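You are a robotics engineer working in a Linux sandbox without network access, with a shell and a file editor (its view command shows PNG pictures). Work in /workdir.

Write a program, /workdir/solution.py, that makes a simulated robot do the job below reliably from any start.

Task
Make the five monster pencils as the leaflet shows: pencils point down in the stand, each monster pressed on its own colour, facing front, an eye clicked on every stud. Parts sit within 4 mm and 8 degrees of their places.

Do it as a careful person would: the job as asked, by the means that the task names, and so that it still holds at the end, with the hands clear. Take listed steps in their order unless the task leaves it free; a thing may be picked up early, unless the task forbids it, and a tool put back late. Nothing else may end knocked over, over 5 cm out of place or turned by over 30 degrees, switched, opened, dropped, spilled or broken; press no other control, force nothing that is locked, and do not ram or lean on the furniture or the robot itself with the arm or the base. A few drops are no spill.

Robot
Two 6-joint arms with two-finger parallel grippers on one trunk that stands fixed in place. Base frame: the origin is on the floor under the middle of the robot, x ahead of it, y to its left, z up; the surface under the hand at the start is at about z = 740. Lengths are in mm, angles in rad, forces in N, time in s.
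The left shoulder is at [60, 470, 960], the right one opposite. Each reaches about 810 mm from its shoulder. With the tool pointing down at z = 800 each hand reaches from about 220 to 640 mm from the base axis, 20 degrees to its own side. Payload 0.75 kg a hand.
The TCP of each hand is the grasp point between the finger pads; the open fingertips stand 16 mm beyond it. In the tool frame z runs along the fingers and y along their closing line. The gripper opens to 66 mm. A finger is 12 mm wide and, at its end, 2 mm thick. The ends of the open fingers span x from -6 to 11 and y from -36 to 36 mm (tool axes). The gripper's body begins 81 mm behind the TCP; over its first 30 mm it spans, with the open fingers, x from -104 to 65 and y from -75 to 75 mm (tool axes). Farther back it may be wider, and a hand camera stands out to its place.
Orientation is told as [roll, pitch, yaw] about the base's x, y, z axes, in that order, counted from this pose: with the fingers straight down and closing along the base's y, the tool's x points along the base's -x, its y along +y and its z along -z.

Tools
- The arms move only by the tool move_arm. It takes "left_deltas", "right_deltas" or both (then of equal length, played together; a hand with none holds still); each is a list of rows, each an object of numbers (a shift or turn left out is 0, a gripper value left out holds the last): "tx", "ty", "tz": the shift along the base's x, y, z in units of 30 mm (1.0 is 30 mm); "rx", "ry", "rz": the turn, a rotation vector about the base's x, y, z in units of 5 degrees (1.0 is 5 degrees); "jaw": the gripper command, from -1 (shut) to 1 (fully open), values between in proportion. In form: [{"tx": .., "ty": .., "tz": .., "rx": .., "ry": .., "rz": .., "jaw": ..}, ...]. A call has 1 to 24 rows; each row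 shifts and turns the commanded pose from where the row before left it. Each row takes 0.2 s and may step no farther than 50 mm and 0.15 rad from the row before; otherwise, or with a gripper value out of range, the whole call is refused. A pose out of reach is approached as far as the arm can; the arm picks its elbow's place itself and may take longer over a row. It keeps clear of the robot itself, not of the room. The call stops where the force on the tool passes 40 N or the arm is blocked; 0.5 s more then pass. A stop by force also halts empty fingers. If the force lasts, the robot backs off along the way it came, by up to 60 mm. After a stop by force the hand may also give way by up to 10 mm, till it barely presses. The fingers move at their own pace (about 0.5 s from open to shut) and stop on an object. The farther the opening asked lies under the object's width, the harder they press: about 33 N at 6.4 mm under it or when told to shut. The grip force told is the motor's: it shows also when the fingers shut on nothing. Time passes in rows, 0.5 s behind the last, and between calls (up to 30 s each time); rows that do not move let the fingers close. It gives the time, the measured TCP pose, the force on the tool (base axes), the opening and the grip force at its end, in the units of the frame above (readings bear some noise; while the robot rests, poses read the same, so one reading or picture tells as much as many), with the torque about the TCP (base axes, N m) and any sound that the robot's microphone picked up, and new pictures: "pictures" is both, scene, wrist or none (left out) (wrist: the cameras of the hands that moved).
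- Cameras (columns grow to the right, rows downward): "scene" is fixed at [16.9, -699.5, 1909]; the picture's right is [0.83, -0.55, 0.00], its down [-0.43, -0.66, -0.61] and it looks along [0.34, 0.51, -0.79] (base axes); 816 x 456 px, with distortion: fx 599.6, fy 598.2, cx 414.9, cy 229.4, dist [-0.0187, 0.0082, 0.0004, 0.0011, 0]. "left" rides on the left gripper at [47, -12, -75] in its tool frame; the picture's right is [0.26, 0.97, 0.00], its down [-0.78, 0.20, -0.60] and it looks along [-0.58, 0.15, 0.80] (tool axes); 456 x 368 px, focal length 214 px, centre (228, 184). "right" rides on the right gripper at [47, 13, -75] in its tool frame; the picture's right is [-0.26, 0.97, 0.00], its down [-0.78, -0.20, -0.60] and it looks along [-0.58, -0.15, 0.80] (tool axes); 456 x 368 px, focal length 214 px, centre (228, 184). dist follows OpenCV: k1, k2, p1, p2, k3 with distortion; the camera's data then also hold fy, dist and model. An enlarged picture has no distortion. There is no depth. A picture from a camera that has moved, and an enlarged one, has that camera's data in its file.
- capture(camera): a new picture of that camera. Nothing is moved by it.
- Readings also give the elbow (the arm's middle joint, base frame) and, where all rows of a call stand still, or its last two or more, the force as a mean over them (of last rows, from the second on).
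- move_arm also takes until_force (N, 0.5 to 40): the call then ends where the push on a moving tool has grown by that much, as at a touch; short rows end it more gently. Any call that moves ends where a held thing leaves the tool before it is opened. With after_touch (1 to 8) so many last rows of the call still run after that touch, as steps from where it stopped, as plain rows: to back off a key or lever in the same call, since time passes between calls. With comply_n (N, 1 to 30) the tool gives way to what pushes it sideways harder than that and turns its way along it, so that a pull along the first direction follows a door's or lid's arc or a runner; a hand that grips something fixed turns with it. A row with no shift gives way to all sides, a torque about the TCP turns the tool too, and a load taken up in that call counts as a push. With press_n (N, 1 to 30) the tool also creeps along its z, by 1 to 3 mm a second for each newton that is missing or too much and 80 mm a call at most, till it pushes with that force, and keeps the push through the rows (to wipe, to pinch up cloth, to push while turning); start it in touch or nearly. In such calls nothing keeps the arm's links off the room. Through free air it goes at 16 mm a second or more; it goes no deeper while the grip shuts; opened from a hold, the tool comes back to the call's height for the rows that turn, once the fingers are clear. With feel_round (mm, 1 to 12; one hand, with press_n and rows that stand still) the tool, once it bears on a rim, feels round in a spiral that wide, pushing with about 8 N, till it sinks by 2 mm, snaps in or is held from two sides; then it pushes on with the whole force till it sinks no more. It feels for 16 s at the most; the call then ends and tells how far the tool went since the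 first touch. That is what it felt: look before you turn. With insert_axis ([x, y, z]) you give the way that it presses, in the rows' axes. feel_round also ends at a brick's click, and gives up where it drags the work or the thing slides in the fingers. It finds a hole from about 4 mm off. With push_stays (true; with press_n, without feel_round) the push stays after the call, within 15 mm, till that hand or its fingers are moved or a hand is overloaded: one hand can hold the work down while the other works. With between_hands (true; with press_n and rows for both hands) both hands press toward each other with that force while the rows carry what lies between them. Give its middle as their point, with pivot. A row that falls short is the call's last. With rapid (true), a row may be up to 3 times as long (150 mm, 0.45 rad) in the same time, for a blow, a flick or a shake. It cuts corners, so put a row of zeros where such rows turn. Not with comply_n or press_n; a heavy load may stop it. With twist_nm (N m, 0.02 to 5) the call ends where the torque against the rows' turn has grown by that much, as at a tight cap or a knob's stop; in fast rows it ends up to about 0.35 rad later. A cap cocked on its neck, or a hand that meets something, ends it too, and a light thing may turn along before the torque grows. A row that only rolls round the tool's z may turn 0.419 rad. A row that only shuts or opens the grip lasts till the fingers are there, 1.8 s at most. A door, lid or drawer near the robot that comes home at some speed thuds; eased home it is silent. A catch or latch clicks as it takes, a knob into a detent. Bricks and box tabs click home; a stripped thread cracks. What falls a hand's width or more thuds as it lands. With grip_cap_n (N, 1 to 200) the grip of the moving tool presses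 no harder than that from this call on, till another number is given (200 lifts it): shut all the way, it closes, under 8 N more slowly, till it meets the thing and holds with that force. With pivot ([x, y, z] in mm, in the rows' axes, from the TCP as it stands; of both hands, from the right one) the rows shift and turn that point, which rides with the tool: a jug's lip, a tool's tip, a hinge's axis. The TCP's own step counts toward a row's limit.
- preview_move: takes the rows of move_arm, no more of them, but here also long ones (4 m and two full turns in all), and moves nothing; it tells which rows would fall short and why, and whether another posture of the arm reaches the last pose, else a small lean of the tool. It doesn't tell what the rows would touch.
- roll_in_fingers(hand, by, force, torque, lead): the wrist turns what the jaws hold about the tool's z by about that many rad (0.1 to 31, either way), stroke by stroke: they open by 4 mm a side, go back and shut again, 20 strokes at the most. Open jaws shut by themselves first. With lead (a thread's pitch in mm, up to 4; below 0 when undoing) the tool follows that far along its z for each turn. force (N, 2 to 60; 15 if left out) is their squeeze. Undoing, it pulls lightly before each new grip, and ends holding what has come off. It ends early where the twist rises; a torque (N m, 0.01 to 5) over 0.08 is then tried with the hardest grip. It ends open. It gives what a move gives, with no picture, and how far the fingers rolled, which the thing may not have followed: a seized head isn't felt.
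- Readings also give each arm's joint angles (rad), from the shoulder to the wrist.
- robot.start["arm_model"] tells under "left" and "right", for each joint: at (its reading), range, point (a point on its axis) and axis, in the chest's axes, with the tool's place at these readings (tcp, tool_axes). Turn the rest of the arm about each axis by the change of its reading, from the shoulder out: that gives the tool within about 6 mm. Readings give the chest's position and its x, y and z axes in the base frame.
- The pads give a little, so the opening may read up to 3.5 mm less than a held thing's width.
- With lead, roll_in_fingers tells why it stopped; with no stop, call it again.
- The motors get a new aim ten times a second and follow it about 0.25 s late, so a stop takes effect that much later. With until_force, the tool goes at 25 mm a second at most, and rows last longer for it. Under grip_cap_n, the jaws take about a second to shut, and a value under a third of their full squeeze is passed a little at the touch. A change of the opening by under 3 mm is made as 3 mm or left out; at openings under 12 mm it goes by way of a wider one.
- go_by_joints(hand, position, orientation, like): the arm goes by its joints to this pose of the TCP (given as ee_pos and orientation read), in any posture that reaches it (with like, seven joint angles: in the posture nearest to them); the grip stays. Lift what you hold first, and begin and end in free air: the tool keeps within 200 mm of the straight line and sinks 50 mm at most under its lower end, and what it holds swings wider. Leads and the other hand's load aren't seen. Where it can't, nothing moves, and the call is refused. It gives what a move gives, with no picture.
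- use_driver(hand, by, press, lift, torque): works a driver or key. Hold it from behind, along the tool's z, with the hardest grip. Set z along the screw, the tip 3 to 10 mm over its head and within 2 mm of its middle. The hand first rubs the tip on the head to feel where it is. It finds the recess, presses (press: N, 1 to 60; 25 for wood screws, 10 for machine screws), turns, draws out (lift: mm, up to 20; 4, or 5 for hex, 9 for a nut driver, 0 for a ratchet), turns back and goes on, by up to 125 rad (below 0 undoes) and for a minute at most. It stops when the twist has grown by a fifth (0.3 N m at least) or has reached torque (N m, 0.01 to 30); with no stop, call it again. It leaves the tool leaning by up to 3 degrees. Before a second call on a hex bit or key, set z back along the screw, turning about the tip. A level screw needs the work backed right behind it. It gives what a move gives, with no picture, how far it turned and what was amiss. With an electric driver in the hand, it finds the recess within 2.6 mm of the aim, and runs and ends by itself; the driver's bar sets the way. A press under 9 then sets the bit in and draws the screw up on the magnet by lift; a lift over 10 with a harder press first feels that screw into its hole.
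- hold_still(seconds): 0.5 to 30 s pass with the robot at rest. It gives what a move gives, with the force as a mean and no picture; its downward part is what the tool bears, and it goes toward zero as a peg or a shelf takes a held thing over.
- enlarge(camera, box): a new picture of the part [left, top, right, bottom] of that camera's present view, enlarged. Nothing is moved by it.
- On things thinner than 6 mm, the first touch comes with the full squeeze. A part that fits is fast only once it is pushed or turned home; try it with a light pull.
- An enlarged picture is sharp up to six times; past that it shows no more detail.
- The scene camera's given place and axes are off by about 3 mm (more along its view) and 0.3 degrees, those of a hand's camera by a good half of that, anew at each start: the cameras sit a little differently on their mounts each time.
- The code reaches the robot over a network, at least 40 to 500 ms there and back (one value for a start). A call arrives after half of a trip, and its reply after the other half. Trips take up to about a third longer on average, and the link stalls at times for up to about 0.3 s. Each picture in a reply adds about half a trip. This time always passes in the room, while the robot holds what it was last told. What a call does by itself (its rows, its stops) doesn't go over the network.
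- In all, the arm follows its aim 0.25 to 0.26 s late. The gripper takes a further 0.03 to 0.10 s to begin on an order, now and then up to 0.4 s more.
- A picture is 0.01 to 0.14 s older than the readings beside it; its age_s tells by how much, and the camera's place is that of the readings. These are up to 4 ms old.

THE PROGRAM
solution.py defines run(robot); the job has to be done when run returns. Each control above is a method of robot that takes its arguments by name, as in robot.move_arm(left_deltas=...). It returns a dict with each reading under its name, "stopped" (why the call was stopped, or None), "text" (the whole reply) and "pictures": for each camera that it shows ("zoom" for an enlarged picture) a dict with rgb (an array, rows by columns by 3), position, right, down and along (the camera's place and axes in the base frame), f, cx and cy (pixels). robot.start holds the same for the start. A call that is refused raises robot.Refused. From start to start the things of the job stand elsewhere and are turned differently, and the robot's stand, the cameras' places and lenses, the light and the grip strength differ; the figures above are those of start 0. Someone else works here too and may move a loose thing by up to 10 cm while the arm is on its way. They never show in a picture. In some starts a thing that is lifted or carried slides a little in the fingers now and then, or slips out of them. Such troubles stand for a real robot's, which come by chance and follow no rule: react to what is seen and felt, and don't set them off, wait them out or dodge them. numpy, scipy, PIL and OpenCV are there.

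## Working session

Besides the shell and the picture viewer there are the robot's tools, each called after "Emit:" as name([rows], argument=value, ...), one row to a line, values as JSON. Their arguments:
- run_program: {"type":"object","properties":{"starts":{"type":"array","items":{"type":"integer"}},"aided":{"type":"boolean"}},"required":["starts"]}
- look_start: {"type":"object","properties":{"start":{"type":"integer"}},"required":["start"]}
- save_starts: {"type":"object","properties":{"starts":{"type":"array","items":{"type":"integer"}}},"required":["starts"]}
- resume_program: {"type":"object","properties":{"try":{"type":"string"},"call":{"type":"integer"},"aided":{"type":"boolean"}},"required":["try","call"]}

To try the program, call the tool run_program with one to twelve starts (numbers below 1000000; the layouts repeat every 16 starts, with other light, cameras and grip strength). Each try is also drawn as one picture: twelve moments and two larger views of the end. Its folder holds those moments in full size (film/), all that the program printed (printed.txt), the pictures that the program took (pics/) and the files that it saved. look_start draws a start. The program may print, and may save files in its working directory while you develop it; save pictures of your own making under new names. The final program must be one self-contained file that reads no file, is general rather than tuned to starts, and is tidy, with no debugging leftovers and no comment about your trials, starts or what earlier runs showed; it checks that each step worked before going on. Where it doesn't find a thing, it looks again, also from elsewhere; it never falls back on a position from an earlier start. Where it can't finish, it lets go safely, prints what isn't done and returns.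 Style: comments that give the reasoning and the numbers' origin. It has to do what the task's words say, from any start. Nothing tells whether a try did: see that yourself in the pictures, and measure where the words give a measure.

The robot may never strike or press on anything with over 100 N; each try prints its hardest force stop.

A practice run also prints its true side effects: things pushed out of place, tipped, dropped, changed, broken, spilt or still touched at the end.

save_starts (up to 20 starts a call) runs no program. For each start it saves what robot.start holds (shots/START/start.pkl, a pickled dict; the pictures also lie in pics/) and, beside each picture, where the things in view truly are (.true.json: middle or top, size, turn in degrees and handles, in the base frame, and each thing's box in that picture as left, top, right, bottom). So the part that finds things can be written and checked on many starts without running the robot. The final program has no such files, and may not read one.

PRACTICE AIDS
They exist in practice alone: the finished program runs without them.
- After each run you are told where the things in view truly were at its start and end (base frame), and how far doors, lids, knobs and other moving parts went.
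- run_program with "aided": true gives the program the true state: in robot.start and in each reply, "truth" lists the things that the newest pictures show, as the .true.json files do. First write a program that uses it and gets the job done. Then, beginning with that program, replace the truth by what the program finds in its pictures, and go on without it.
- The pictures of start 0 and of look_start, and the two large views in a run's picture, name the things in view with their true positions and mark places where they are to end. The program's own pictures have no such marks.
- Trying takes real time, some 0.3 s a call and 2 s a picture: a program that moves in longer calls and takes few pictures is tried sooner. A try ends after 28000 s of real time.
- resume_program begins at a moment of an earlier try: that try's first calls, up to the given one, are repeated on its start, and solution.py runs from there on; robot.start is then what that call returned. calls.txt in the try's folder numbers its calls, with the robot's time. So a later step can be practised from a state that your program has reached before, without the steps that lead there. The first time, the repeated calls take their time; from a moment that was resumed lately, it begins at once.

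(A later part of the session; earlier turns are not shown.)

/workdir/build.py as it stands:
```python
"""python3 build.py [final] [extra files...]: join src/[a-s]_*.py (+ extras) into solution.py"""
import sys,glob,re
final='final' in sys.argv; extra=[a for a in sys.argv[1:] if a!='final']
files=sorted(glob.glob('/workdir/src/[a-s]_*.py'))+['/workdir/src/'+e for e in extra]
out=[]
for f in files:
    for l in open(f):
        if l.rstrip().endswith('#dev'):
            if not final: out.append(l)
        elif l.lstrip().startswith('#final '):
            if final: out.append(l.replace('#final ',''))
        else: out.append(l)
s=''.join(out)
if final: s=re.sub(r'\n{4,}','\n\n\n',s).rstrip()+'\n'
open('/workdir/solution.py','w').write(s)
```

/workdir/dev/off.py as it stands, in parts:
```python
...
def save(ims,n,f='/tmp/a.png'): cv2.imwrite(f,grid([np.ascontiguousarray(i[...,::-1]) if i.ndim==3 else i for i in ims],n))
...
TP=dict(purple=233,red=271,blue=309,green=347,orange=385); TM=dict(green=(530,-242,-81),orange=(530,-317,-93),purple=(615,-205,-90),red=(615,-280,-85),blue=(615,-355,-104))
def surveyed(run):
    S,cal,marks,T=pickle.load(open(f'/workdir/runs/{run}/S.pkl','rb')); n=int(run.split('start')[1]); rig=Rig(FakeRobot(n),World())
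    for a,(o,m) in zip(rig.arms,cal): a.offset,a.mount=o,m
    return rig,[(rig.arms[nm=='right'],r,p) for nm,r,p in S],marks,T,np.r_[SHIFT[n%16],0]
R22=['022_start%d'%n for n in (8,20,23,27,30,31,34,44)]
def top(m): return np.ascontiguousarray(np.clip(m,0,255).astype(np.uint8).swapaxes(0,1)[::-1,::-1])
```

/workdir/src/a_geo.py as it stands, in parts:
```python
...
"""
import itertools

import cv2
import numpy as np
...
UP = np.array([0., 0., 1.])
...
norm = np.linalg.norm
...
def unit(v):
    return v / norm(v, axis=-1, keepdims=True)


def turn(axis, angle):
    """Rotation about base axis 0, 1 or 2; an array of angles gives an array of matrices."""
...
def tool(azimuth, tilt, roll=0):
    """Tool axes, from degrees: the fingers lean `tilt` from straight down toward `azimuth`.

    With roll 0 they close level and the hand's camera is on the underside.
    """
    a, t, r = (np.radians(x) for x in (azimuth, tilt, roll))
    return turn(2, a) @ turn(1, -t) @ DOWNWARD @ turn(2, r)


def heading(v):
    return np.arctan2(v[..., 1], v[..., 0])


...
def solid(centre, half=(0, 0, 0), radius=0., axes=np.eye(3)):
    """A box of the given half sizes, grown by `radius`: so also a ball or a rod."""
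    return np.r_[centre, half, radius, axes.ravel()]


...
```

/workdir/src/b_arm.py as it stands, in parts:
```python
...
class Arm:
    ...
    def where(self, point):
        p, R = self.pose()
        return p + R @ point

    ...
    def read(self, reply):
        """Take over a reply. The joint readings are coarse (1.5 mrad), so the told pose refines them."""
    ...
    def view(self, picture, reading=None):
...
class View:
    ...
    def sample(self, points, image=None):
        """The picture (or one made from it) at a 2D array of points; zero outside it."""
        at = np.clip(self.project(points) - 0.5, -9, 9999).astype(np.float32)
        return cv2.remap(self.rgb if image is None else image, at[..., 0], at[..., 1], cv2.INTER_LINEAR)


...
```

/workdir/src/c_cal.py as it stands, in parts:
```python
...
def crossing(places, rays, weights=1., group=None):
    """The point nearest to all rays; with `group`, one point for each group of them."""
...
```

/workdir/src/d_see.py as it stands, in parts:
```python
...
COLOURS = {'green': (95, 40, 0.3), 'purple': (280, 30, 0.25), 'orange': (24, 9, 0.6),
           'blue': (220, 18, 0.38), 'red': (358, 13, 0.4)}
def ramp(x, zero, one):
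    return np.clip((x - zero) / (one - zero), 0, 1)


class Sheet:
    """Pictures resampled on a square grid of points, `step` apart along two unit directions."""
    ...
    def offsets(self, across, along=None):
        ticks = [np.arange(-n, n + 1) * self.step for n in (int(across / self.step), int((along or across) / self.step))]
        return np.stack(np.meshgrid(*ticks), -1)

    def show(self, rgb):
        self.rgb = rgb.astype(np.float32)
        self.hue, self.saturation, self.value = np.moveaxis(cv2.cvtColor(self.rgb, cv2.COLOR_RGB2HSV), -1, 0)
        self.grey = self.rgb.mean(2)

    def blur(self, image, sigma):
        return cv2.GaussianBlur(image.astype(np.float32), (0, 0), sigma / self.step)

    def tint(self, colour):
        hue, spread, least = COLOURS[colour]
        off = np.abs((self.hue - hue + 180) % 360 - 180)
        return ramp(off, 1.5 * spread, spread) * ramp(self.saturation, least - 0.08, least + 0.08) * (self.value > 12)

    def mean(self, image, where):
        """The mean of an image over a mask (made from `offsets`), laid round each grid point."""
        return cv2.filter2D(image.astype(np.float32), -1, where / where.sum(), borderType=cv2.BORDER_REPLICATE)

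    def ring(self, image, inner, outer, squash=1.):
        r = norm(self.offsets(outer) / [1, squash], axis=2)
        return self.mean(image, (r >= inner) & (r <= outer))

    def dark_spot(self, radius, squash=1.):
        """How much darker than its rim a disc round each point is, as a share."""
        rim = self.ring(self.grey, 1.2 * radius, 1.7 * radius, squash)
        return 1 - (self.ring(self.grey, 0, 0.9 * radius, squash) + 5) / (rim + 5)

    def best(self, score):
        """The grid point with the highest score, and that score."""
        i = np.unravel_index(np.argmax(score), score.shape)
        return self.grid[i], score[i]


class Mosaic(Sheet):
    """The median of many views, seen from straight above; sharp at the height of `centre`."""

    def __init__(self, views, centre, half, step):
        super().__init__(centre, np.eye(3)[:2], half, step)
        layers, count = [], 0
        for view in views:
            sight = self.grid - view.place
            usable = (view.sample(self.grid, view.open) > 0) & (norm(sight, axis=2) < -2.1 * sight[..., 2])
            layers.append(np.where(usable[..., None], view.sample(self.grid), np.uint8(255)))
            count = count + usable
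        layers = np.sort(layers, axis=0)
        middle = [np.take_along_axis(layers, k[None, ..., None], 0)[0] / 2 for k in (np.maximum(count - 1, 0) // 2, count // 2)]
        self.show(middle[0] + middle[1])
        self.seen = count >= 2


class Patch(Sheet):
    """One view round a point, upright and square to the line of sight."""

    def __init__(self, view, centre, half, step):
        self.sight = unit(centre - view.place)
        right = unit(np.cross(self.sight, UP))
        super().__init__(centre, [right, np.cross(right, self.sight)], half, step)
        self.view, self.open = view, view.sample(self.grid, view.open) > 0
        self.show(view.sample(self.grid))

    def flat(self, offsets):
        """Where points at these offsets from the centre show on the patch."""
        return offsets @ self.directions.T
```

View /tmp/a.png

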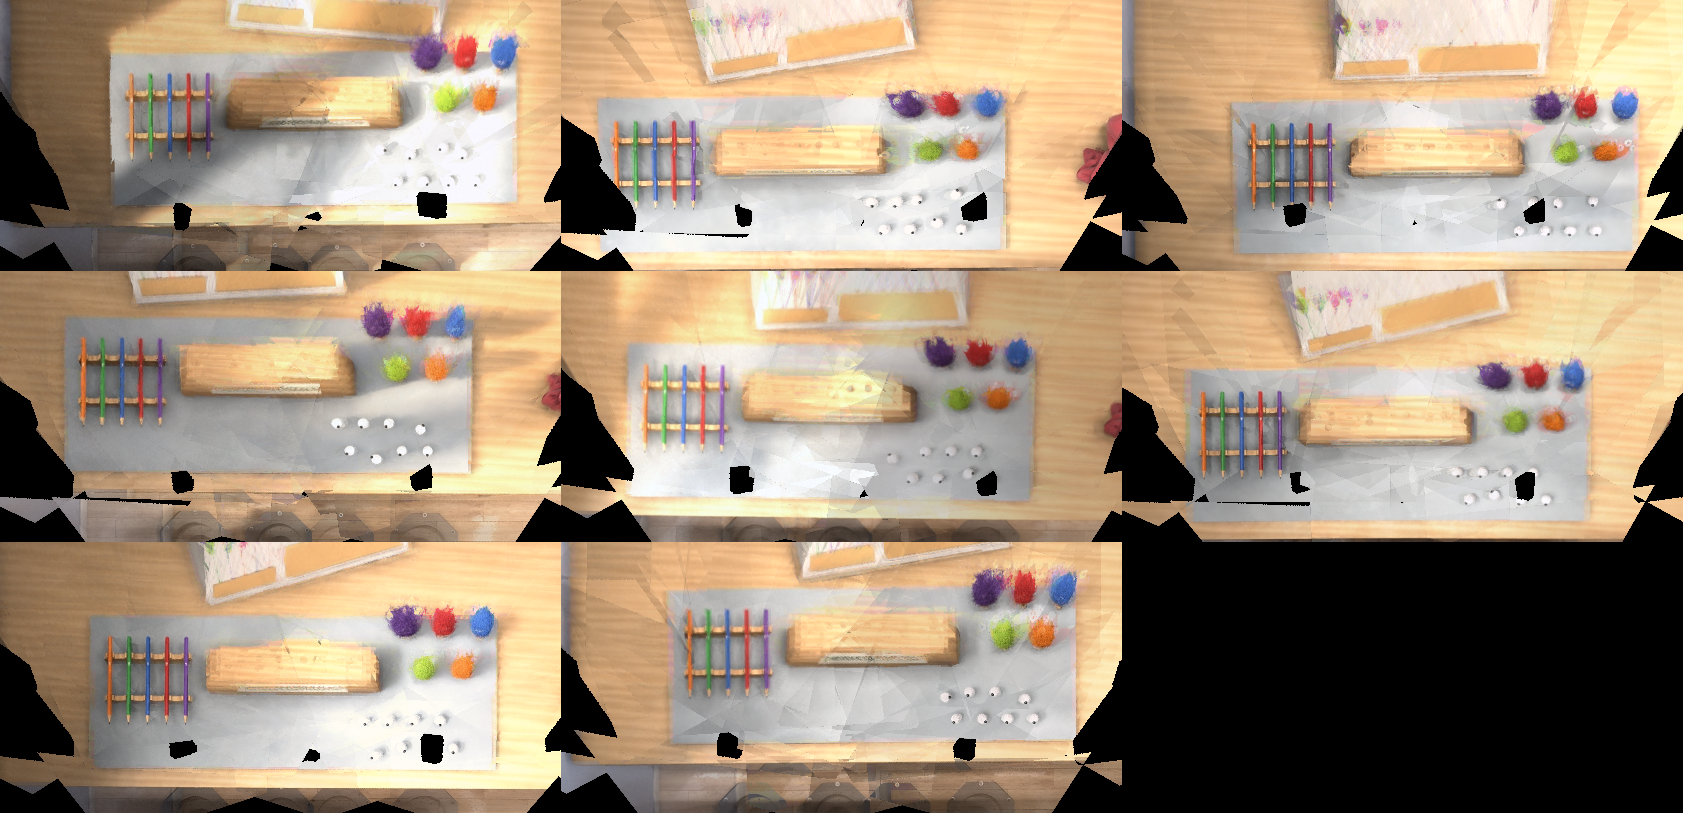

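```bash
cd /workdir && cat > src/e_find.py <<'E'
# ---------------------------------------------------------------- finding things from above

# Sizes, measured in the pictures. Heights are over the mat, which lies 9 over the table's 740.
MAT = 749.
PENCIL_LENGTH, PENCIL_HEIGHT = 175., 18.
STAND_HEIGHT, HOLE_PITCH, HOLE_DEPTH = 56., 66., 50.
PEG_HEIGHT = 43.                        # of the middle of a monster on its peg
EYE_HEIGHT, PUPIL = 11., np.array([-9.4, 0., 3.4])      # the ball's middle; the pupil from there


def level_axes(angle):
    return turn(2, angle)


def find_holes(top):
    """The stand's five holes, left to right, in a mosaic of its top; and how plain they are."""
    wood = top.ring(ramp(top.rgb[..., 0] / (top.rgb[..., 2] + 1), 1.1, 1.25), 9, 22)
    spot = top.blur(np.sqrt(np.clip(top.dark_spot(6), 0, 0.4)) * wood * top.seen, 1.5)
    found = []
    for angle in np.radians(np.arange(-40, 40.1, 0.5)):
        row = np.outer(np.arange(2, -3, -1) * HOLE_PITCH, level_axes(angle)[:, 1])
        shifted = [cv2.warpAffine(spot, np.c_[np.eye(2), -h[:2] / top.step], spot.shape[::-1]) for h in row]
        middle, score = top.best(np.mean(shifted, 0) + np.min(shifted, 0))
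        found.append((middle + row, score / 2))
    return max(found, key=lambda f: f[1])


def find_monster(mosaic, colour):
    """Middle and plainness of a round blob of the colour; cloths and the leaflet are too wide."""
    tint = mosaic.tint(colour) * mosaic.seen
    return mosaic.best(mosaic.ring(tint, 0, 20) - mosaic.ring(tint, 34, 46))


def find_pencil(mosaic, colour):
    """Middle, direction from point to end, and plainness of a lying pencil."""
    tint = mosaic.tint(colour) * mosaic.seen
    thin = mosaic.ring(tint, 0, 3) - 2 * mosaic.ring(tint, 8, 12)
    at, found = mosaic.offsets(80), []
    for angle in np.radians(np.arange(0, 180, 2.)):
        along, across = np.moveaxis(at @ level_axes(angle)[:2, :2], -1, 0)
        found.append((*mosaic.best(mosaic.mean(thin, (np.abs(along) < 76) & (np.abs(across) < 3))), angle))
    middle, score, angle = max(found, key=lambda f: f[1])
    way = level_axes(angle)[:, 0]
    if score < 0.05:
        return middle, way, 0.
    for _ in range(2):      # the line through the coloured points near it
        along, across = np.moveaxis((mosaic.grid - middle) @ np.c_[way, np.cross(UP, way)], -1, 0)
        near = (np.abs(along) < 80) & (np.abs(across) < 7)
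        slope, shift = np.polyfit(along[near], across[near], 1, w=np.sqrt(tint[near] + 1e-6))
        middle, way = middle + shift * np.cross(UP, way), unit(way + slope * np.cross(UP, way))
    along, across = np.moveaxis((mosaic.grid - middle) @ np.c_[way, np.cross(UP, way)], -1, 0)

    def over(image, first, last, inner=0, outer=2.5):
        part = (np.abs(across) >= inner) & (np.abs(across) < outer) & (along > first) & (along < last)
        return image[part].mean() if part.any() else 0.

    # The paint covers 157 of the 175; beyond it, one end has the cone of bare wood.
    paint = max(np.arange(-25, 25.1), key=lambda s: over(tint, s - 78.5, s + 78.5))
    warmth = (mosaic.rgb[..., 0] - mosaic.rgb[..., 2]) / (mosaic.grey + 10)
    cone = [over(warmth, s, s + 8) - over(warmth, s, s + 8, 7, 12) for s in (paint - 90, paint + 82)]
    log('   pencil', colour, round(score, 2), np.array(cone) * 100)  #dev
    end = way if cone[0] > cone[1] else -way
    return middle + paint * way - 9 * end, end, score


def find_pupils(mosaic, allowed):
    """Black dots on an unpainted ground, with their plainness, the plainest first."""
    plain = ramp(mosaic.ring(mosaic.saturation, 6, 16), 0.25, 0.15) * (mosaic.ring(mosaic.seen, 0, 8) > 0.99)
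    all_round = np.min([mosaic.mean(mosaic.grey, norm(mosaic.offsets(10) - 7 * level_axes(a)[:2, 0], axis=2) < 2.5)
                        for a in np.arange(8) * np.pi / 4], 0)
    score = (1 - mosaic.ring(mosaic.grey, 0, 2.2) / (all_round + 1)) * plain * allowed
    found = []
    for _ in range(12):
        found.append(mosaic.best(score))
        score[norm(mosaic.grid - found[-1][0], axis=2) < 16] = 0
    return found


def find_leaflet(marks):
    """The leaflet as a solid: the plane that holds most marks over the table, with a wide rim."""
    marks = marks[(marks[:, 2] > MAT + 40) & (norm(marks[:, :2], axis=1) < 1000)]
    trios = marks[np.random.default_rng(0).integers(len(marks), size=(300, 3))]
    normals = unit(np.cross(trios[:, 1] - trios[:, 0], trios[:, 2] - trios[:, 0]) + 1e-9)
    on_plane = np.abs(marks @ normals.T - (normals * trios[:, 0]).sum(1)) < 4
    marks = marks[on_plane[:, on_plane.sum(0).argmax()]]
    normal = np.linalg.svd(marks - marks.mean(0), full_matrices=False)[2][2]
    across = unit(np.cross(UP, normal))
    axes = np.stack([normal, across, np.cross(normal, across)], 1)
    low, high = np.percentile(marks @ axes, [1, 99], axis=0)
    return solid(axes @ (low + high) / 2 - 40 * axes[:, 2], (high - low) / 2 + [0, 50, 70], 0, axes)


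E
python3 build.py t_close.py; cat > /tmp/t.py <<'E'
exec(open('/workdir/dev/off.py').read())
ims=[]
def prep(r):
    rig,shots,marks,T,d=surveyed(r)
    for arm in rig.arms:
        V=[a.view(p,q) for a,q,p in shots if a is arm][:6]
        m=Mosaic(V,np.array([440.,100-200*arm.side,749]),(120,200),8); px=m.rgb[m.seen&(m.value<250)]; b=px[:,2]/px[:,0]; g=np.median((px/px.mean(1,keepdims=True))[b>np.median(b)],0); arm.balance=1/g
    return [a.view(p,q) for a,q,p in shots],marks,T,d
log=lambda *a:None
if __name__=='__main__':
  for r in R22:
    V,marks,T,d=prep(r); t=time.time(); print(r,'leaflet',find_leaflet(marks)[:6]-np.r_[d,0,0,0])
    M=lambda z,s:Mosaic(V,np.array([470.,90,MAT+z]),(270,560),s)
    h,s=find_holes(M(56,2)); print(' holes',h[[0,4],:2].ravel()-[525,152,525,-112]-np.r_[d[:2],d[:2]],round(s,2),round(time.time()-t))
    m=M(48,3); print(' mon',*[(lambda p,s:f'{p[:2]-d[:2]-TM[c][:2]} {s:.2f}')(*find_monster(m,c)) for c in COLOURS])
    m=M(19,2); print(' pen',*[(lambda p,w,s:f'{p[:2]-d[:2]-[507,TP[c]]} {np.degrees(heading(w)):.1f} {s:.2f}')(*find_pencil(m,c)) for c in COLOURS],round(time.time()-t))
    m=M(14,1); E=np.array([t['centre'] for t in T if 'eye' in t['name']]); F=find_pupils(m,1); print(' eye',len(E),*[f'{norm(E-p,axis=1).min():.0f}:{s:.2f}' for p,s in F],round(time.time()-t),flush=True); ims.append(top(m.rgb)[250:,550:]); 
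  save(ims,3)
E
python3 -W ignore /tmp/t.py | cat
```

```text
022_start8 leaflet [760.4 -15.3 861.7   2.7 234.4 188.4]
 holes [-5.3  2.  -0.7  2. ] 0.54 1
 mon [-9.  5.] 0.98 [-7.  1.] 0.99 [-9.  5.] 0.90 [-7.  4.] 0.99 [-7.  7.] 0.99
 pen [-3.   2.2] 0.3 0.30 [-1.   2.2] 0.7 0.34 [-1.   0.2] -180.0 0.14 [-3.   2.2] 0.4 0.36 [-3.   2.3] 0.5 0.33 5
 eye 8 9:0.57 9:0.55 8:0.54 9:0.52 10:0.51 8:0.51 9:0.47 9:0.45 461:0.22 15:0.22 483:0.16 423:0.15 7
022_start20 leaflet [794.6  14.8 876.6   1.1 232.1 178.4]
 holes [3. 4. 3. 4.] 0.58 1
 mon [ 1. -1.] 0.99 [3. 1.] 0.99 [1. 5.] 0.79 [0. 4.] 1.00 [3. 1.] 0.95
 pen [1.  3.2] 0.7 0.30 [3.  2.4] 0.6 0.35 [13.   2.8] 1.1 0.27 [3.  2.9] 0.9 0.35 [3.  2.7] 0.6 0.34 4
 eye 6 6:0.60 6:0.54 75:0.51 48:0.48 8:0.48 14:0.46 6:0.44 9:0.41 355:0.17 15:0.17 368:0.15 464:0.15 7
022_start23 leaflet [771.8  28.9 867.3   1.6 231.7 183.2]
 holes [-1.  2. -1.  2.] 0.57 1
 mon [1. 2.] 0.97 [-6.  7.] 0.95 [-2.  8.] 0.77 [-6.  7.] 0.92 [-3.  7.] 0.89
 pen [-1.   1.7] 0.3 0.33 [1.  2.4] 0.8 0.35 [-1.   1.5] 0.5 0.33 [-1.   1.8] 0.3 0.35 [-1.   1.9] 0.5 0.32 4
 eye 6 11:0.54 47:0.45 9:0.44 10:0.43 65:0.42 9:0.39 8:0.34 16:0.17 36:0.15 311:0.14 495:0.13 264:0.12 7
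022_start27 leaflet [775.5  81.2 873.5   2.  229.5 182.9]
 holes [ 7. -2.  7. -2.] 0.53 1
 mon [-3. -8.] 1.00 [-1. -6.] 1.00 [-3. -5.] 0.81 [-1. -3.] 1.00 [-1. -6.] 1.00
 pen [ 9.  -2.3] -0.2 0.31 [ 9.  -2.2] -0.2 0.36 [ 9.  -2.2] -0.1 0.28 [ 9.  -2.2] -0.2 0.36 [ 9. -2.] -0.1 0.31 4
 eye 6 52:0.51 53:0.48 6:0.44 14:0.42 6:0.40 6:0.36 11:0.35 8:0.29 364:0.17 506:0.12 345:0.09 363:0.07 7
022_start30 leaflet [760.7 -46.5 860.7   2.8 232.6 188.6]
 holes [ 3. -6.  3. -6.] 0.34 1
 mon [-7. -8.] 1.00 [ -8. -12.] 0.96 [-7. -5.] 0.81 [-11.  -6.] 0.98 [-8. -3.] 0.98
 pen [ 7.  -4.1] -0.8 0.26 [ 5.  -4.3] -0.7 0.35 [ 5. -6.] -0.3 0.19 [ 5.  -4.3] -0.6 0.35 [ 7.  -4.3] -0.7 0.35 4
 eye 7 12:0.42 10:0.37 13:0.34 10:0.34 10:0.34 9:0.31 12:0.30 22:0.15 20:0.14 18:0.13 20:0.13 331:0.11 7
022_start31 leaflet [796.9   7.7 868.6   2.4 238.9 181.3]
 holes [5. 4. 5. 4.] 0.56 1
 mon [1. 4.] 0.98 [ 3. -3.] 0.93 [4. 4.] 0.74 [0. 3.] 0.92 [0. 0.] 0.92
 pen [3.  1.5] 0.7 0.32 [5.  1.7] 0.5 0.34 [3.  0.9] 0.4 0.34 [5.  1.5] 0.5 0.36 [5.  1.4] 0.6 0.32 4
 eye 6 5:0.46 9:0.42 48:0.40 15:0.36 63:0.36 10:0.32 10:0.30 470:0.19 508:0.17 393:0.14 344:0.13 433:0.12 7
022_start34 leaflet [805.1  22.2 869.1   1.7 227.2 179.8]
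 holes [ 1. -4.  1. -4.] 0.55 1
 mon [-1. -6.] 1.00 [-8. -4.] 0.99 [-4. -9.] 0.77 [-11.  -7.] 0.98 [-8. -4.] 0.99
 pen [ 5.  -4.4] -0.3 0.31 [ 5. -4.] 0.0 0.35 [ 5.  -4.7] -0.0 0.34 [ 5.  -4.1] -0.1 0.35 [ 5.  -4.1] -0.1 0.35 4
 eye 6 12:0.66 8:0.64 69:0.64 7:0.63 9:0.61 6:0.60 12:0.55 22:0.21 20:0.18 22:0.17 62:0.16 503:0.16 7
022_start44 leaflet [783.2  -0.8 870.4   2.4 216.  182. ]
 holes [9. 8. 9. 8.] 0.53 1
 mon [6. 5.] 1.00 [ 5. 10.] 0.99 [0. 8.] 0.95 [ 5. 10.] 1.00 [ 5. 13.] 0.99
 pen [7. 8.] 0.7 0.29 [9. 8.] 0.3 0.34 [7.  7.7] 0.7 0.31 [9. 8.] 0.5 0.33 [9.  7.8] 0.5 0.33 4
 eye 6 13:0.66 11:0.63 39:0.62 8:0.60 12:0.59 43:0.58 6:0.57 10:0.52 178:0.15 479:0.14 21:0.13 13:0.11 7
```

```bash
cd /workdir && sed -n '3,8p' /tmp/t.py >> dev/off.py && cat > /tmp/t.py <<'E'
exec(open('/workdir/dev/off.py').read())
log=lambda *a:None; ims=[]
for r in R22:
    V,marks,T,d=prep(r); Z=np.arange(-12,13,2.)
    def sharp(c,half,z):
        # agreement of the views' high-pass images
        s=Sheet(np.r_[c[:2],z],np.eye(3)[:2],half,1.5); S=0;Q=0;N=0
        for v in V:
            sight=s.grid-v.place; ok=(v.sample(s.grid,v.open)>0)&(norm(sight,axis=2)<-2.1*sight[...,2])
            if ok.mean()<.1: continue
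            g=np.log(v.sample(s.grid).astype(np.float32)+20); h=(g-s.blur(g,4))*cv2.erode(ok.astype(np.uint8),np.ones((13,13)))[...,None]; S=S+h; Q=Q+h*h
        return (S*S-Q).sum()
    def peak(c,half,z0):
        y=np.array([sharp(c,half,z0+z) for z in Z]); k=np.clip(y.argmax(),1,len(Z)-2); return Z[k]+(y[k-1]-y[k+1])/(y[k-1]-2*y[k]+y[k+1])
    h,s=find_holes(Mosaic(V,np.array([470.,90,MAT+56]),(270,560),2))
    print(r,h[2]-d-[525,20,805],'pen %.1f holes %.1f eyes %.1f'%(peak(np.array([507,309,0])+d,(30,95),767),peak(h[2],(22,150),805),peak(np.array([405,-210,0])+d,(60,120),763)))
    ims.append(top(Mosaic(V,np.array([507,309,767.])+d,(115,100),.6).rgb))
save(ims,4)
E
python3 -W ignore /tmp/t.py | cat
```

```text
022_start8 [-3.  2.  0.] pen -0.9 holes -1.0 eyes 0.2
022_start20 [3. 4. 0.] pen 2.9 holes 1.8 eyes 2.6
022_start23 [-1.  2.  0.] pen -0.2 holes -0.7 eyes -0.5
022_start27 [ 7. -2.  0.] pen 2.6 holes 2.3 eyes 2.6
022_start30 [ 3. -6.  0.] pen 1.4 holes 1.0 eyes 1.6
022_start31 [5. 4. 0.] pen -1.6 holes -1.5 eyes 0.3
022_start34 [ 1. -4.  0.] pen -2.0 holes -1.7 eyes 0.2
022_start44 [9. 8. 0.] pen 1.6 holes 1.1 eyes 1.3
```

View /tmp/a.png

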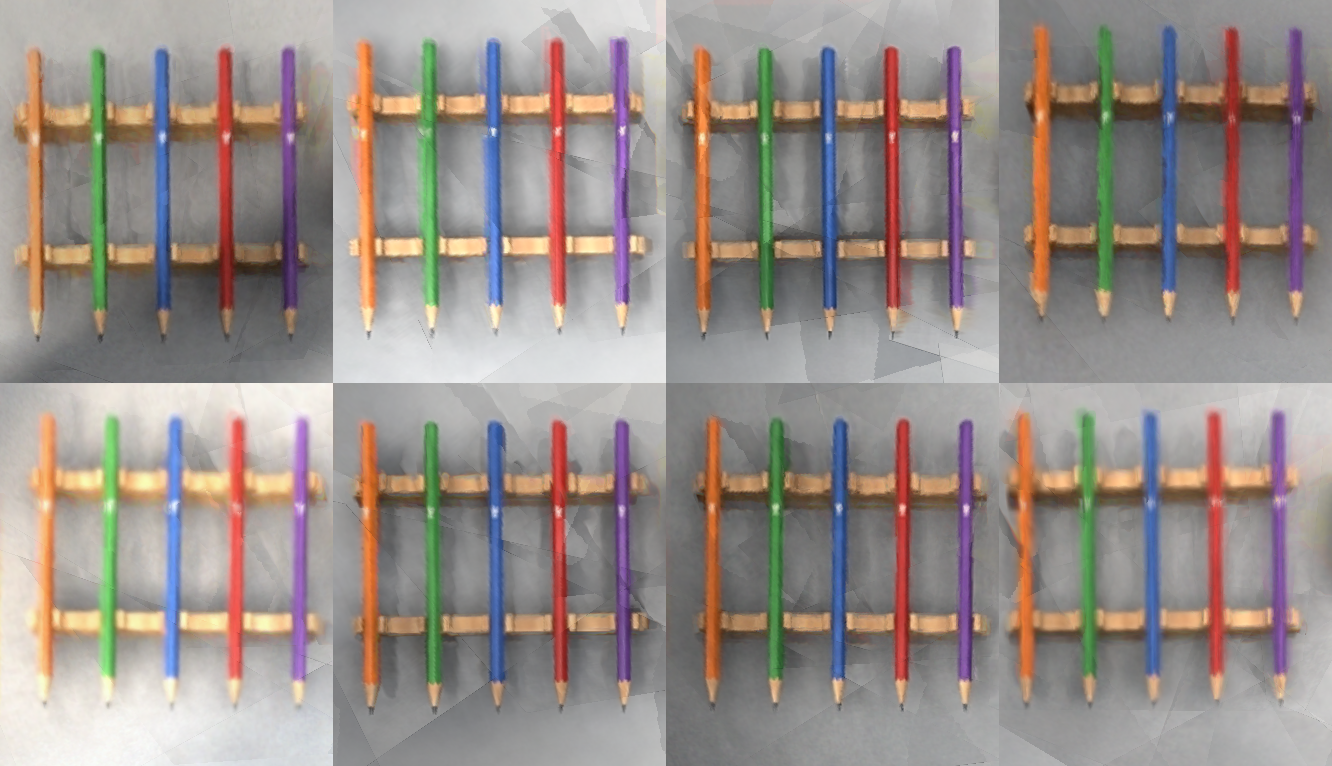

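```bash
cd /workdir && python3 - <<'E'
s=open('src/d_see.py').read()
a=s.index("    def tint(self"); b=s.index("    def mean(self")
s=s[:a]+'''    def hued(self, colour):
        hue, spread, _ = COLOURS[colour]
        return ramp(np.abs((self.hue - hue + 180) % 360 - 180), 1.5 * spread, spread) * (self.value > 12)

    def tint(self, colour):
        least = COLOURS[colour][2]
        return self.hued(colour) * ramp(self.saturation, least - 0.08, least + 0.08)

'''+s[b:]
a=s.index("class Mosaic")
s=s[:a]+'''class Mosaic(Sheet):
    """The median of some views on a plane, level unless told; sharp for what lies in that plane."""

    def __init__(self, views, centre, half, step, directions=np.eye(3)[:2]):
        super().__init__(centre, directions, half, step)
        self.layers, self.usable = [], []
        for view in views:      # a view flatter than 25 degrees is mostly hidden by other things
            steep = np.abs(unit(self.grid - view.place) @ np.cross(*directions)) > 0.42
            self.usable.append(steep & (view.sample(self.grid, view.open) > 0))
            self.layers.append(np.where(self.usable[-1][..., None], view.sample(self.grid), np.uint8(255)))
        count, ranked = np.sum(self.usable, 0), np.sort(self.layers, axis=0)
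        self.show(np.mean([np.take_along_axis(ranked, k[None, ..., None], 0)[0]
                           for k in (np.maximum(count - 1, 0) // 2, count // 2)], 0))
        self.seen = count >= min(2, len(views) // 3 + 1)

    def agreement(self):
        """How well the views' fine detail coincides."""
        detail = []
        for layer, usable in zip(self.layers, self.usable):
            shade = np.log(layer + np.float32(20))
            inner = cv2.erode(usable.astype(np.uint8), np.ones((int(20 / self.step),) * 2))
            detail.append((shade - self.blur(shade, 4)) * inner[..., None])
        return (np.sum(detail, 0) ** 2).sum() - np.square(detail).sum()


def cylinder(radius, low, high, axes=np.eye(3)):
    """Points round both rims of a cylinder along the z of `axes`."""
    rim = radius * turn(2, np.arange(24) * np.pi / 12)[:, :, 0]
    return np.r_[rim + low * UP, rim + high * UP] @ axes.T


class Patch(Sheet):
    """One view round a point, upright and square to the line of sight."""

    def __init__(self, view, centre, half, step=0.2):
        self.sight = unit(centre - view.place)
        right = unit(np.cross(self.sight, UP))
        super().__init__(centre, [right, np.cross(right, self.sight)], half, step)
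        self.view, self.open = view, view.sample(self.grid, view.open) > 0
        self.show(view.sample(self.grid))

    def outline(self, size, *bodies):
        """A mask, `size` to each side, of how convex bodies (as points round the origin) show here."""
        mask = np.zeros(self.offsets(size).shape[:2], np.uint8)
        for body in bodies:
            corners = (body @ self.directions.T / self.step + len(mask) // 2) * 16
            cv2.fillConvexPoly(mask, cv2.convexHull(corners.round().astype(np.int32)), 1, shift=4)
        return mask

    def contrast(self, feature, mask, rim):
        """Round each point: the feature just within the mask's edge, less that just outside it."""
        depth = [cv2.distanceTransform(m, cv2.DIST_L2, 5) * self.step for m in (mask, 1 - mask)]
        inside, outside = (self.mean(feature, (d > 0) & (d < rim)) for d in depth)
        return inside - outside

    def peak(self, score, reach):
        """The middle of the score's highest peak within reach of the centre, as a sighting."""
        score = np.where(norm(self.at, axis=2) <= reach, score, 0)
        top, height = self.best(score)
        weight = np.maximum(score - 0.85 * height, 0) * (norm(self.grid - top, axis=2) < 2) + 1e-12
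        self.found = np.tensordot(weight / weight.sum(), self.grid), height  #dev
        return Sighting(self.view.place, np.tensordot(weight / weight.sum(), self.grid), height)


class Sighting(NamedTuple):
    """A line of sight from a camera through a point, and how plain the thing there was."""
    camera: np.ndarray
    point: np.ndarray
    score: float

    def at_height(self, z):
        return self.camera + (self.point - self.camera) * (z - self.camera[2]) / (self.point[2] - self.camera[2])


def meeting(sightings, guess=None):
    """Where lines of sight meet, and by how much they miss; a guess settles what they leave open."""
    places = np.array([s.camera for s in sightings])
    rays = unit(np.array([s.point for s in sightings]) - places)
    if guess is None:
        point = crossing(places, rays)
    else:
        point = crossing(np.r_[places, [guess] * 3], np.r_[rays, np.eye(3)], [1.] * len(rays) + [1e-3] * 3)
    return point, norm(np.cross(point - places, rays), axis=1).max()


'''
open('src/d_see.py','w').write(s)
s=open('src/a_geo.py').read()
s=s.replace("import itertools\n","import itertools\nfrom typing import NamedTuple\n")
open('src/a_geo.py','w').write(s)

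s=open('src/e_find.py').read()
s=s.replace('''def level_axes(angle):
    return turn(2, angle)


''','').replace('level_axes(angle)','turn(2, angle)').replace('level_axes(a)','turn(2, a)')
a=s.index("def find_pencil"); b=s.index("def find_pupils")
s=s[:a]+'''def find_pencil(sheet, colour, angles=np.arange(0, 180, 2.)):
    """Middle, direction from point to end, and plainness of a pencil in a sheet's plane."""
    paint = sheet.hued(colour) * np.maximum(sheet.saturation - COLOURS[colour][2] / 2, 0) * sheet.seen
    at, found = sheet.offsets(80), []
    for angle in np.radians(angles):    # a strip 7 wide, not more: the rack's rails have 14
        along, across = np.abs(np.moveaxis(at @ turn(2, angle)[:2, :2], -1, 0))
        sides = (across > 5.5) & (across < 8.5)
        strip = sheet.mean(paint, (along < 76) & (across < 3)) - 1.3 * sheet.mean(paint, (along < 76) & sides)
        found.append((*sheet.best(strip), angle))
    middle, score, angle = max(found, key=lambda f: f[1])
    way, side = turn(2, angle)[:2, :2].T @ sheet.directions
    if score < 0.02:
        return middle, way, 0.
    paint = paint * np.maximum(paint - sheet.ring(paint, 7, 12), 0)
    for _ in range(3):      # the line through the painted points near it
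        along, across = (sheet.grid - middle) @ way, (sheet.grid - middle) @ side
        near = (np.abs(along) < 80) & (np.abs(across) < 7)
        slope, shift = np.polyfit(along[near], across[near], 1, w=np.sqrt(paint[near] + 1e-9))
        middle, way, side = middle + shift * side, unit(way + slope * side), unit(side - slope * way)
    # Along it, the colour stops short at the blunt end and tapers off in the cone of bare wood.
    along, across = (sheet.grid - middle) @ way, (sheet.grid - middle) @ side
    near = (np.abs(across) < 3.5) & (np.abs(along) < 115) & sheet.seen
    along, colourful = along[near], (sheet.saturation * (0.6 + 0.4 * sheet.hued(colour)))[near]
    fits = [(np.corrcoef(np.interp(sign * (along - s), [-86, -70, -67, 86, 89], [0, .5, 1, 1, 0]), colourful)[0, 1], s, sign)
            for s in np.arange(-25, 25.1, 0.5) for sign in (1, -1)]
    _, shift, sign = max(fits)
    log('   pencil', colour, round(score, 2), [round(max(f[0] for f in fits if f[2] == k), 3) for k in (sign, -sign)])  #dev
    return middle + shift * way, sign * way, score


'''+s[b:]
open('src/e_find.py','w').write(s)
E
python3 build.py t_close.py; cat > /tmp/t.py <<'E'
exec(open('/workdir/dev/off.py').read())
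for r in R22:
    V,marks,T,d=prep(r); t=time.time(); L=[]; log=lambda *a:L.append(a[-1])
    m=Mosaic(V,np.array([470.,90,MAT+19]),(270,560),2); print(r,*[(lambda p,w,s:f'{p[:2]-d[:2]-[507,TP[c]]} {np.degrees(heading(w)):.1f} {s:.2f} {L[-1][0]:.2f}/{L[-1][1]:.2f}')(*find_pencil(m,c)) for c in COLOURS],round(time.time()-t))
E
python3 -W ignore /tmp/t.py | cat
```

```text
022_start8 [-3.5  1.6] 0.2 0.30 0.95/0.93 [-2.5  2.6] 0.6 0.32 0.95/0.93 [-3.5  0.4] 0.1 0.26 0.83/0.81 [-2.   2.2] 0.6 0.34 0.96/0.94 [-2.5  2.2] 0.4 0.47 0.97/0.96 7
022_start20 [1.5 2.7] 0.7 0.27 0.97/0.95 [2.5 2.4] 0.9 0.31 0.94/0.92 [1.  2.4] 1.2 0.31 0.95/0.95 [2.5 2.5] 0.9 0.37 0.95/0.94 [2.5 2.5] 0.8 0.44 0.97/0.96 6
022_start23 [-2.5  1.5] 0.3 0.25 0.96/0.93 [-1.   2.9] 0.7 0.31 0.94/0.91 [-2.5  1.4] 0.5 0.36 0.97/0.95 [-1.5  1.7] 1.0 0.32 0.95/0.92 [-1.5  1.9] 0.7 0.41 0.98/0.96 6
022_start27 [ 8.5 -2.2] -0.1 0.29 0.97/0.95 [ 9.  -2.4] -0.2 0.32 0.95/0.92 [ 9.5 -2. ] -0.0 0.34 0.97/0.95 [ 9.5 -2.3] -0.0 0.37 0.96/0.94 [ 9.  -2.2] -0.1 0.46 0.97/0.95 6
022_start30 [ 6.5 -4.4] -0.7 0.27 0.96/0.95 [ 4.5 -4.3] -0.9 0.27 0.92/0.90 [ 8.5 -5.8] -0.2 0.25 0.92/0.91 [ 6.5 -4.4] -0.7 0.31 0.93/0.93 [ 6.5 -4.4] -0.8 0.40 0.96/0.95 6
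022_start31 [2.5 1.3] 0.6 0.28 0.97/0.95 [3.5 1.6] 0.5 0.26 0.94/0.91 [2.5 0.9] 0.3 0.39 0.98/0.96 [4.5 1.3] 0.5 0.36 0.97/0.94 [4.5 1.5] 0.5 0.38 0.96/0.94 6
022_start34 [ 5.  -4.7] -0.4 0.29 0.97/0.95 [ 4.5 -4.3] 0.1 0.30 0.93/0.91 [ 5.5 -4.9] -0.1 0.39 0.99/0.96 [ 6.  -4.5] -0.6 0.38 0.96/0.94 [ 5.  -4.6] -0.4 0.46 0.98/0.96 6
022_start44 [7.5 7.9] 0.8 0.25 0.96/0.94 [9.5 8. ] 0.5 0.27 0.91/0.88 [7.5 7.8] 0.7 0.34 0.97/0.95 [8.5 8.1] 0.6 0.32 0.94/0.92 [8.5 7.9] 0.6 0.41 0.98/0.96 6
```

```bash
cd /workdir && python3 - <<'E'
s=open('src/e_find.py').read()
a=s.index("    # Along it, the colour stops"); b=s.index("def find_pupils")
s=s[:a]+'''    # Of its ends, one is blunt and one a cone of bare wood, 18 long: try that either way round.
    along, across = (sheet.grid - middle) @ way, np.abs((sheet.grid - middle) @ side)
    near = (across < 6) & (np.abs(np.abs(along) - 86) < 28) & sheet.seen
    along, across, chroma = along[near], across[near], sheet.rgb[near] / (sheet.grey[near, None] + 10)
    fits = []
    for shift, sign in itertools.product(np.arange(-20, 20.1, 0.5), (1, -1)):
        from_point = sign * (along - shift) + PENCIL_LENGTH / 2
        body = ramp(across - 0.21 * np.minimum(from_point, 18), 1, -1) * ramp(from_point, 176, 174) * (from_point > 4)
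        painted = ramp(from_point, 17, 20)
        model = np.c_[np.ones(len(body)), body * painted, body * (1 - painted)]
        fits.append((((model @ np.linalg.lstsq(model, chroma, rcond=None)[0] - chroma) ** 2).sum(), shift, sign))
    _, shift, sign = min(fits)
    log('   pencil', colour, round(score, 2), min(f[0] for f in fits if f[2] != sign) / min(fits)[0])  #dev
    return middle + shift * way, sign * way, score


'''+s[b:]
open('src/e_find.py','w').write(s)
E
python3 build.py t_close.py; cat > /tmp/t.py <<'E'
exec(open('/workdir/dev/off.py').read())
for r in R22:
    V,marks,T,d=prep(r); t=time.time(); L=[]; log=lambda *a:L.append(a[-1])
    m=Mosaic(V,np.array([470.,90,MAT+19]),(270,560),2); o=[]
    for c in COLOURS:
        p,w,s=find_pencil(m,c); p,w,s=find_pencil(Mosaic(V,p,(125,30),1,np.array([w,np.cross(UP,w)])),c,np.arange(-4,5,2.))
        o.append(f'{p[:2]-d[:2]-[507,TP[c]]} {np.degrees(heading(w)):.1f} {L[-2]:.2f}/{L[-1]:.2f}')
    print(r,*o,round(time.time()-t))
E
python3 -W ignore /tmp/t.py | cat
```

```text
022_start8 [-2.5  1.6] 0.2 1.68/1.62 [-2.   2.6] 0.7 1.83/1.75 [-4.5  0.5] 0.1 1.11/1.10 [-2.5  2.2] 0.6 1.51/1.52 [-2.5  2.3] 0.4 1.19/1.17 6
022_start20 [1.5 2.7] 0.8 1.60/1.55 [2.  2.4] 0.8 2.15/2.01 [20.5  2.8] -178.9 1.02/1.43 [1.5 2.5] 0.9 1.39/1.38 [2.5 2.5] 0.7 1.23/1.21 6
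022_start23 [-2.   1.4] 0.4 1.78/1.70 [-1.   2.6] 0.7 2.10/2.13 [-2.5  1.4] 0.5 1.17/1.17 [-1.   1.8] 0.8 1.33/1.37 [-1.5  1.9] 0.6 1.17/1.15 6
022_start27 [ 9.5 -2.2] -0.1 1.83/1.88 [ 9.  -2.5] -0.2 2.22/2.30 [ 9.5 -2.1] -0.1 1.26/1.30 [ 9.  -2.3] -0.0 1.87/1.94 [ 9.  -2.2] -0.0 1.36/1.49 6
022_start30 [ 7.  -4.4] -0.7 1.11/1.13 [ 5.  -4.3] -0.8 1.68/1.68 [ 7.5 -5.8] -0.2 1.10/1.12 [ 7.  -4.4] -0.7 1.08/1.08 [ 5.5 -4.4] -0.8 1.16/1.16 6
022_start31 [3.5 1.2] 0.6 1.62/1.69 [5.  1.6] 0.5 1.87/1.74 [3.  0.9] 0.4 1.15/1.14 [4.  1.3] 0.6 1.52/1.57 [4.5 1.5] 0.5 1.20/1.21 6
022_start34 [ 5.5 -4.8] -0.4 1.63/1.56 [ 5.  -4.2] 0.1 2.09/2.04 [ 5.5 -4.9] -0.1 1.44/1.25 [ 5.5 -4.6] -0.7 1.87/1.75 [ 4.  -4.5] -0.5 1.23/1.24 6
022_start44 [7.5 8. ] 0.7 2.20/2.03 [9. 8.] 0.5 2.37/2.37 [7.5 7.9] 0.7 1.49/1.33 [8.  8.1] 0.6 1.73/1.73 [8.  7.9] 0.6 1.72/1.50 6
```

```bash
cd /workdir && python3 - <<'E'
s=open('src/e_find.py').read()
a=s.index("    # Of its ends, one is blunt"); b=s.index("    _, shift, sign = min(fits)")
s=s[:a]+'''    # Of its ends, one is blunt and one a cone of bare wood, 18 long: try that either way round.
    along, across = (sheet.grid - middle) @ way, np.abs((sheet.grid - middle) @ side)
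    near = (across < 5) & (np.abs(np.abs(along) - 86) < 24) & sheet.seen
    slices, which = np.unique(2 * np.round(along[near] / 2), return_inverse=True)
    chroma = sheet.rgb[near] / (sheet.grey[near, None] + 10)
    chroma = np.stack([np.bincount(which, c - chroma.mean(1)) for c in chroma.T], 1) / np.bincount(which)[:, None]
    fits = []
    for shift, sign in itertools.product(np.arange(-20, 20.1, 0.5), (1, -1)):
        from_point = sign * (slices - shift) + PENCIL_LENGTH / 2
        rest = chroma - np.outer(np.interp(from_point, [3, 17, 21], [0, 0.5, 0]), WOOD)
        model = np.c_[np.ones(len(slices)), np.interp(from_point, [17, 21, 172, 177], [0, 1, 1, 0])]
        fits.append((((model @ np.linalg.lstsq(model, rest, rcond=None)[0] - rest) ** 2).sum(), shift, sign))
'''+s[b:]
s=s.replace("PEG_HEIGHT = 43. ","WOOD = np.array([0.3, 0., -0.3])        # bare wood's red, green and blue, less its grey, as shares\nPEG_HEIGHT = 43. ")
open('src/e_find.py','w').write(s)
E
python3 build.py t_close.py; python3 -W ignore /tmp/t.py | cat
```

```text
022_start8 [-3.   1.6] 0.2 6.54/7.99 [-2.   2.6] 0.7 6.38/6.69 [-3.5  0.5] 0.1 4.20/4.94 [-2.5  2.2] 0.6 5.74/6.27 [-2.5  2.3] 0.4 3.96/3.41 6
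022_start20 [1.  2.7] 0.8 8.57/9.90 [2.  2.4] 0.8 7.97/8.07 [2.5 2.4] 1.2 1.29/1.16 [1.5 2.5] 0.9 3.92/5.30 [2.5 2.5] 0.7 2.99/3.95 6
022_start23 [-2.   1.4] 0.4 8.91/9.80 [-1.   2.6] 0.7 13.16/23.38 [-2.5  1.4] 0.5 4.88/4.09 [-1.5  1.8] 0.8 7.84/10.58 [-1.   1.9] 0.6 7.82/5.43 6
022_start27 [ 9.  -2.2] -0.1 6.05/6.04 [ 8.  -2.5] -0.2 7.05/7.11 [ 9. -2.] -0.1 2.10/2.29 [ 8.5 -2.3] -0.0 5.13/5.46 [ 8.5 -2.2] -0.0 4.37/3.85 6
022_start30 [ 6.5 -4.4] -0.7 3.40/3.26 [ 5.  -4.3] -0.8 5.54/5.27 [ 8.5 -5.8] -0.2 3.22/3.84 [ 6.  -4.4] -0.7 2.23/2.46 [ 6.  -4.4] -0.8 2.70/3.34 6
022_start31 [3.5 1.2] 0.6 8.69/10.13 [4.5 1.6] 0.5 7.92/8.11 [2.5 0.9] 0.4 4.25/4.24 [4.  1.3] 0.6 8.58/9.86 [4.  1.5] 0.5 3.48/2.81 6
022_start34 [ 5.5 -4.8] -0.4 5.40/5.87 [ 4.5 -4.2] 0.1 8.64/10.08 [ 5.  -4.9] -0.1 5.73/5.39 [ 5.5 -4.6] -0.7 6.01/7.29 [ 4.5 -4.5] -0.5 3.67/5.00 6
022_start44 [7.5 8. ] 0.7 8.66/7.91 [8.5 8. ] 0.5 9.07/8.91 [7.  7.9] 0.7 2.23/2.22 [8.  8.1] 0.6 6.39/6.63 [8.  7.9] 0.6 4.19/3.94 6
```

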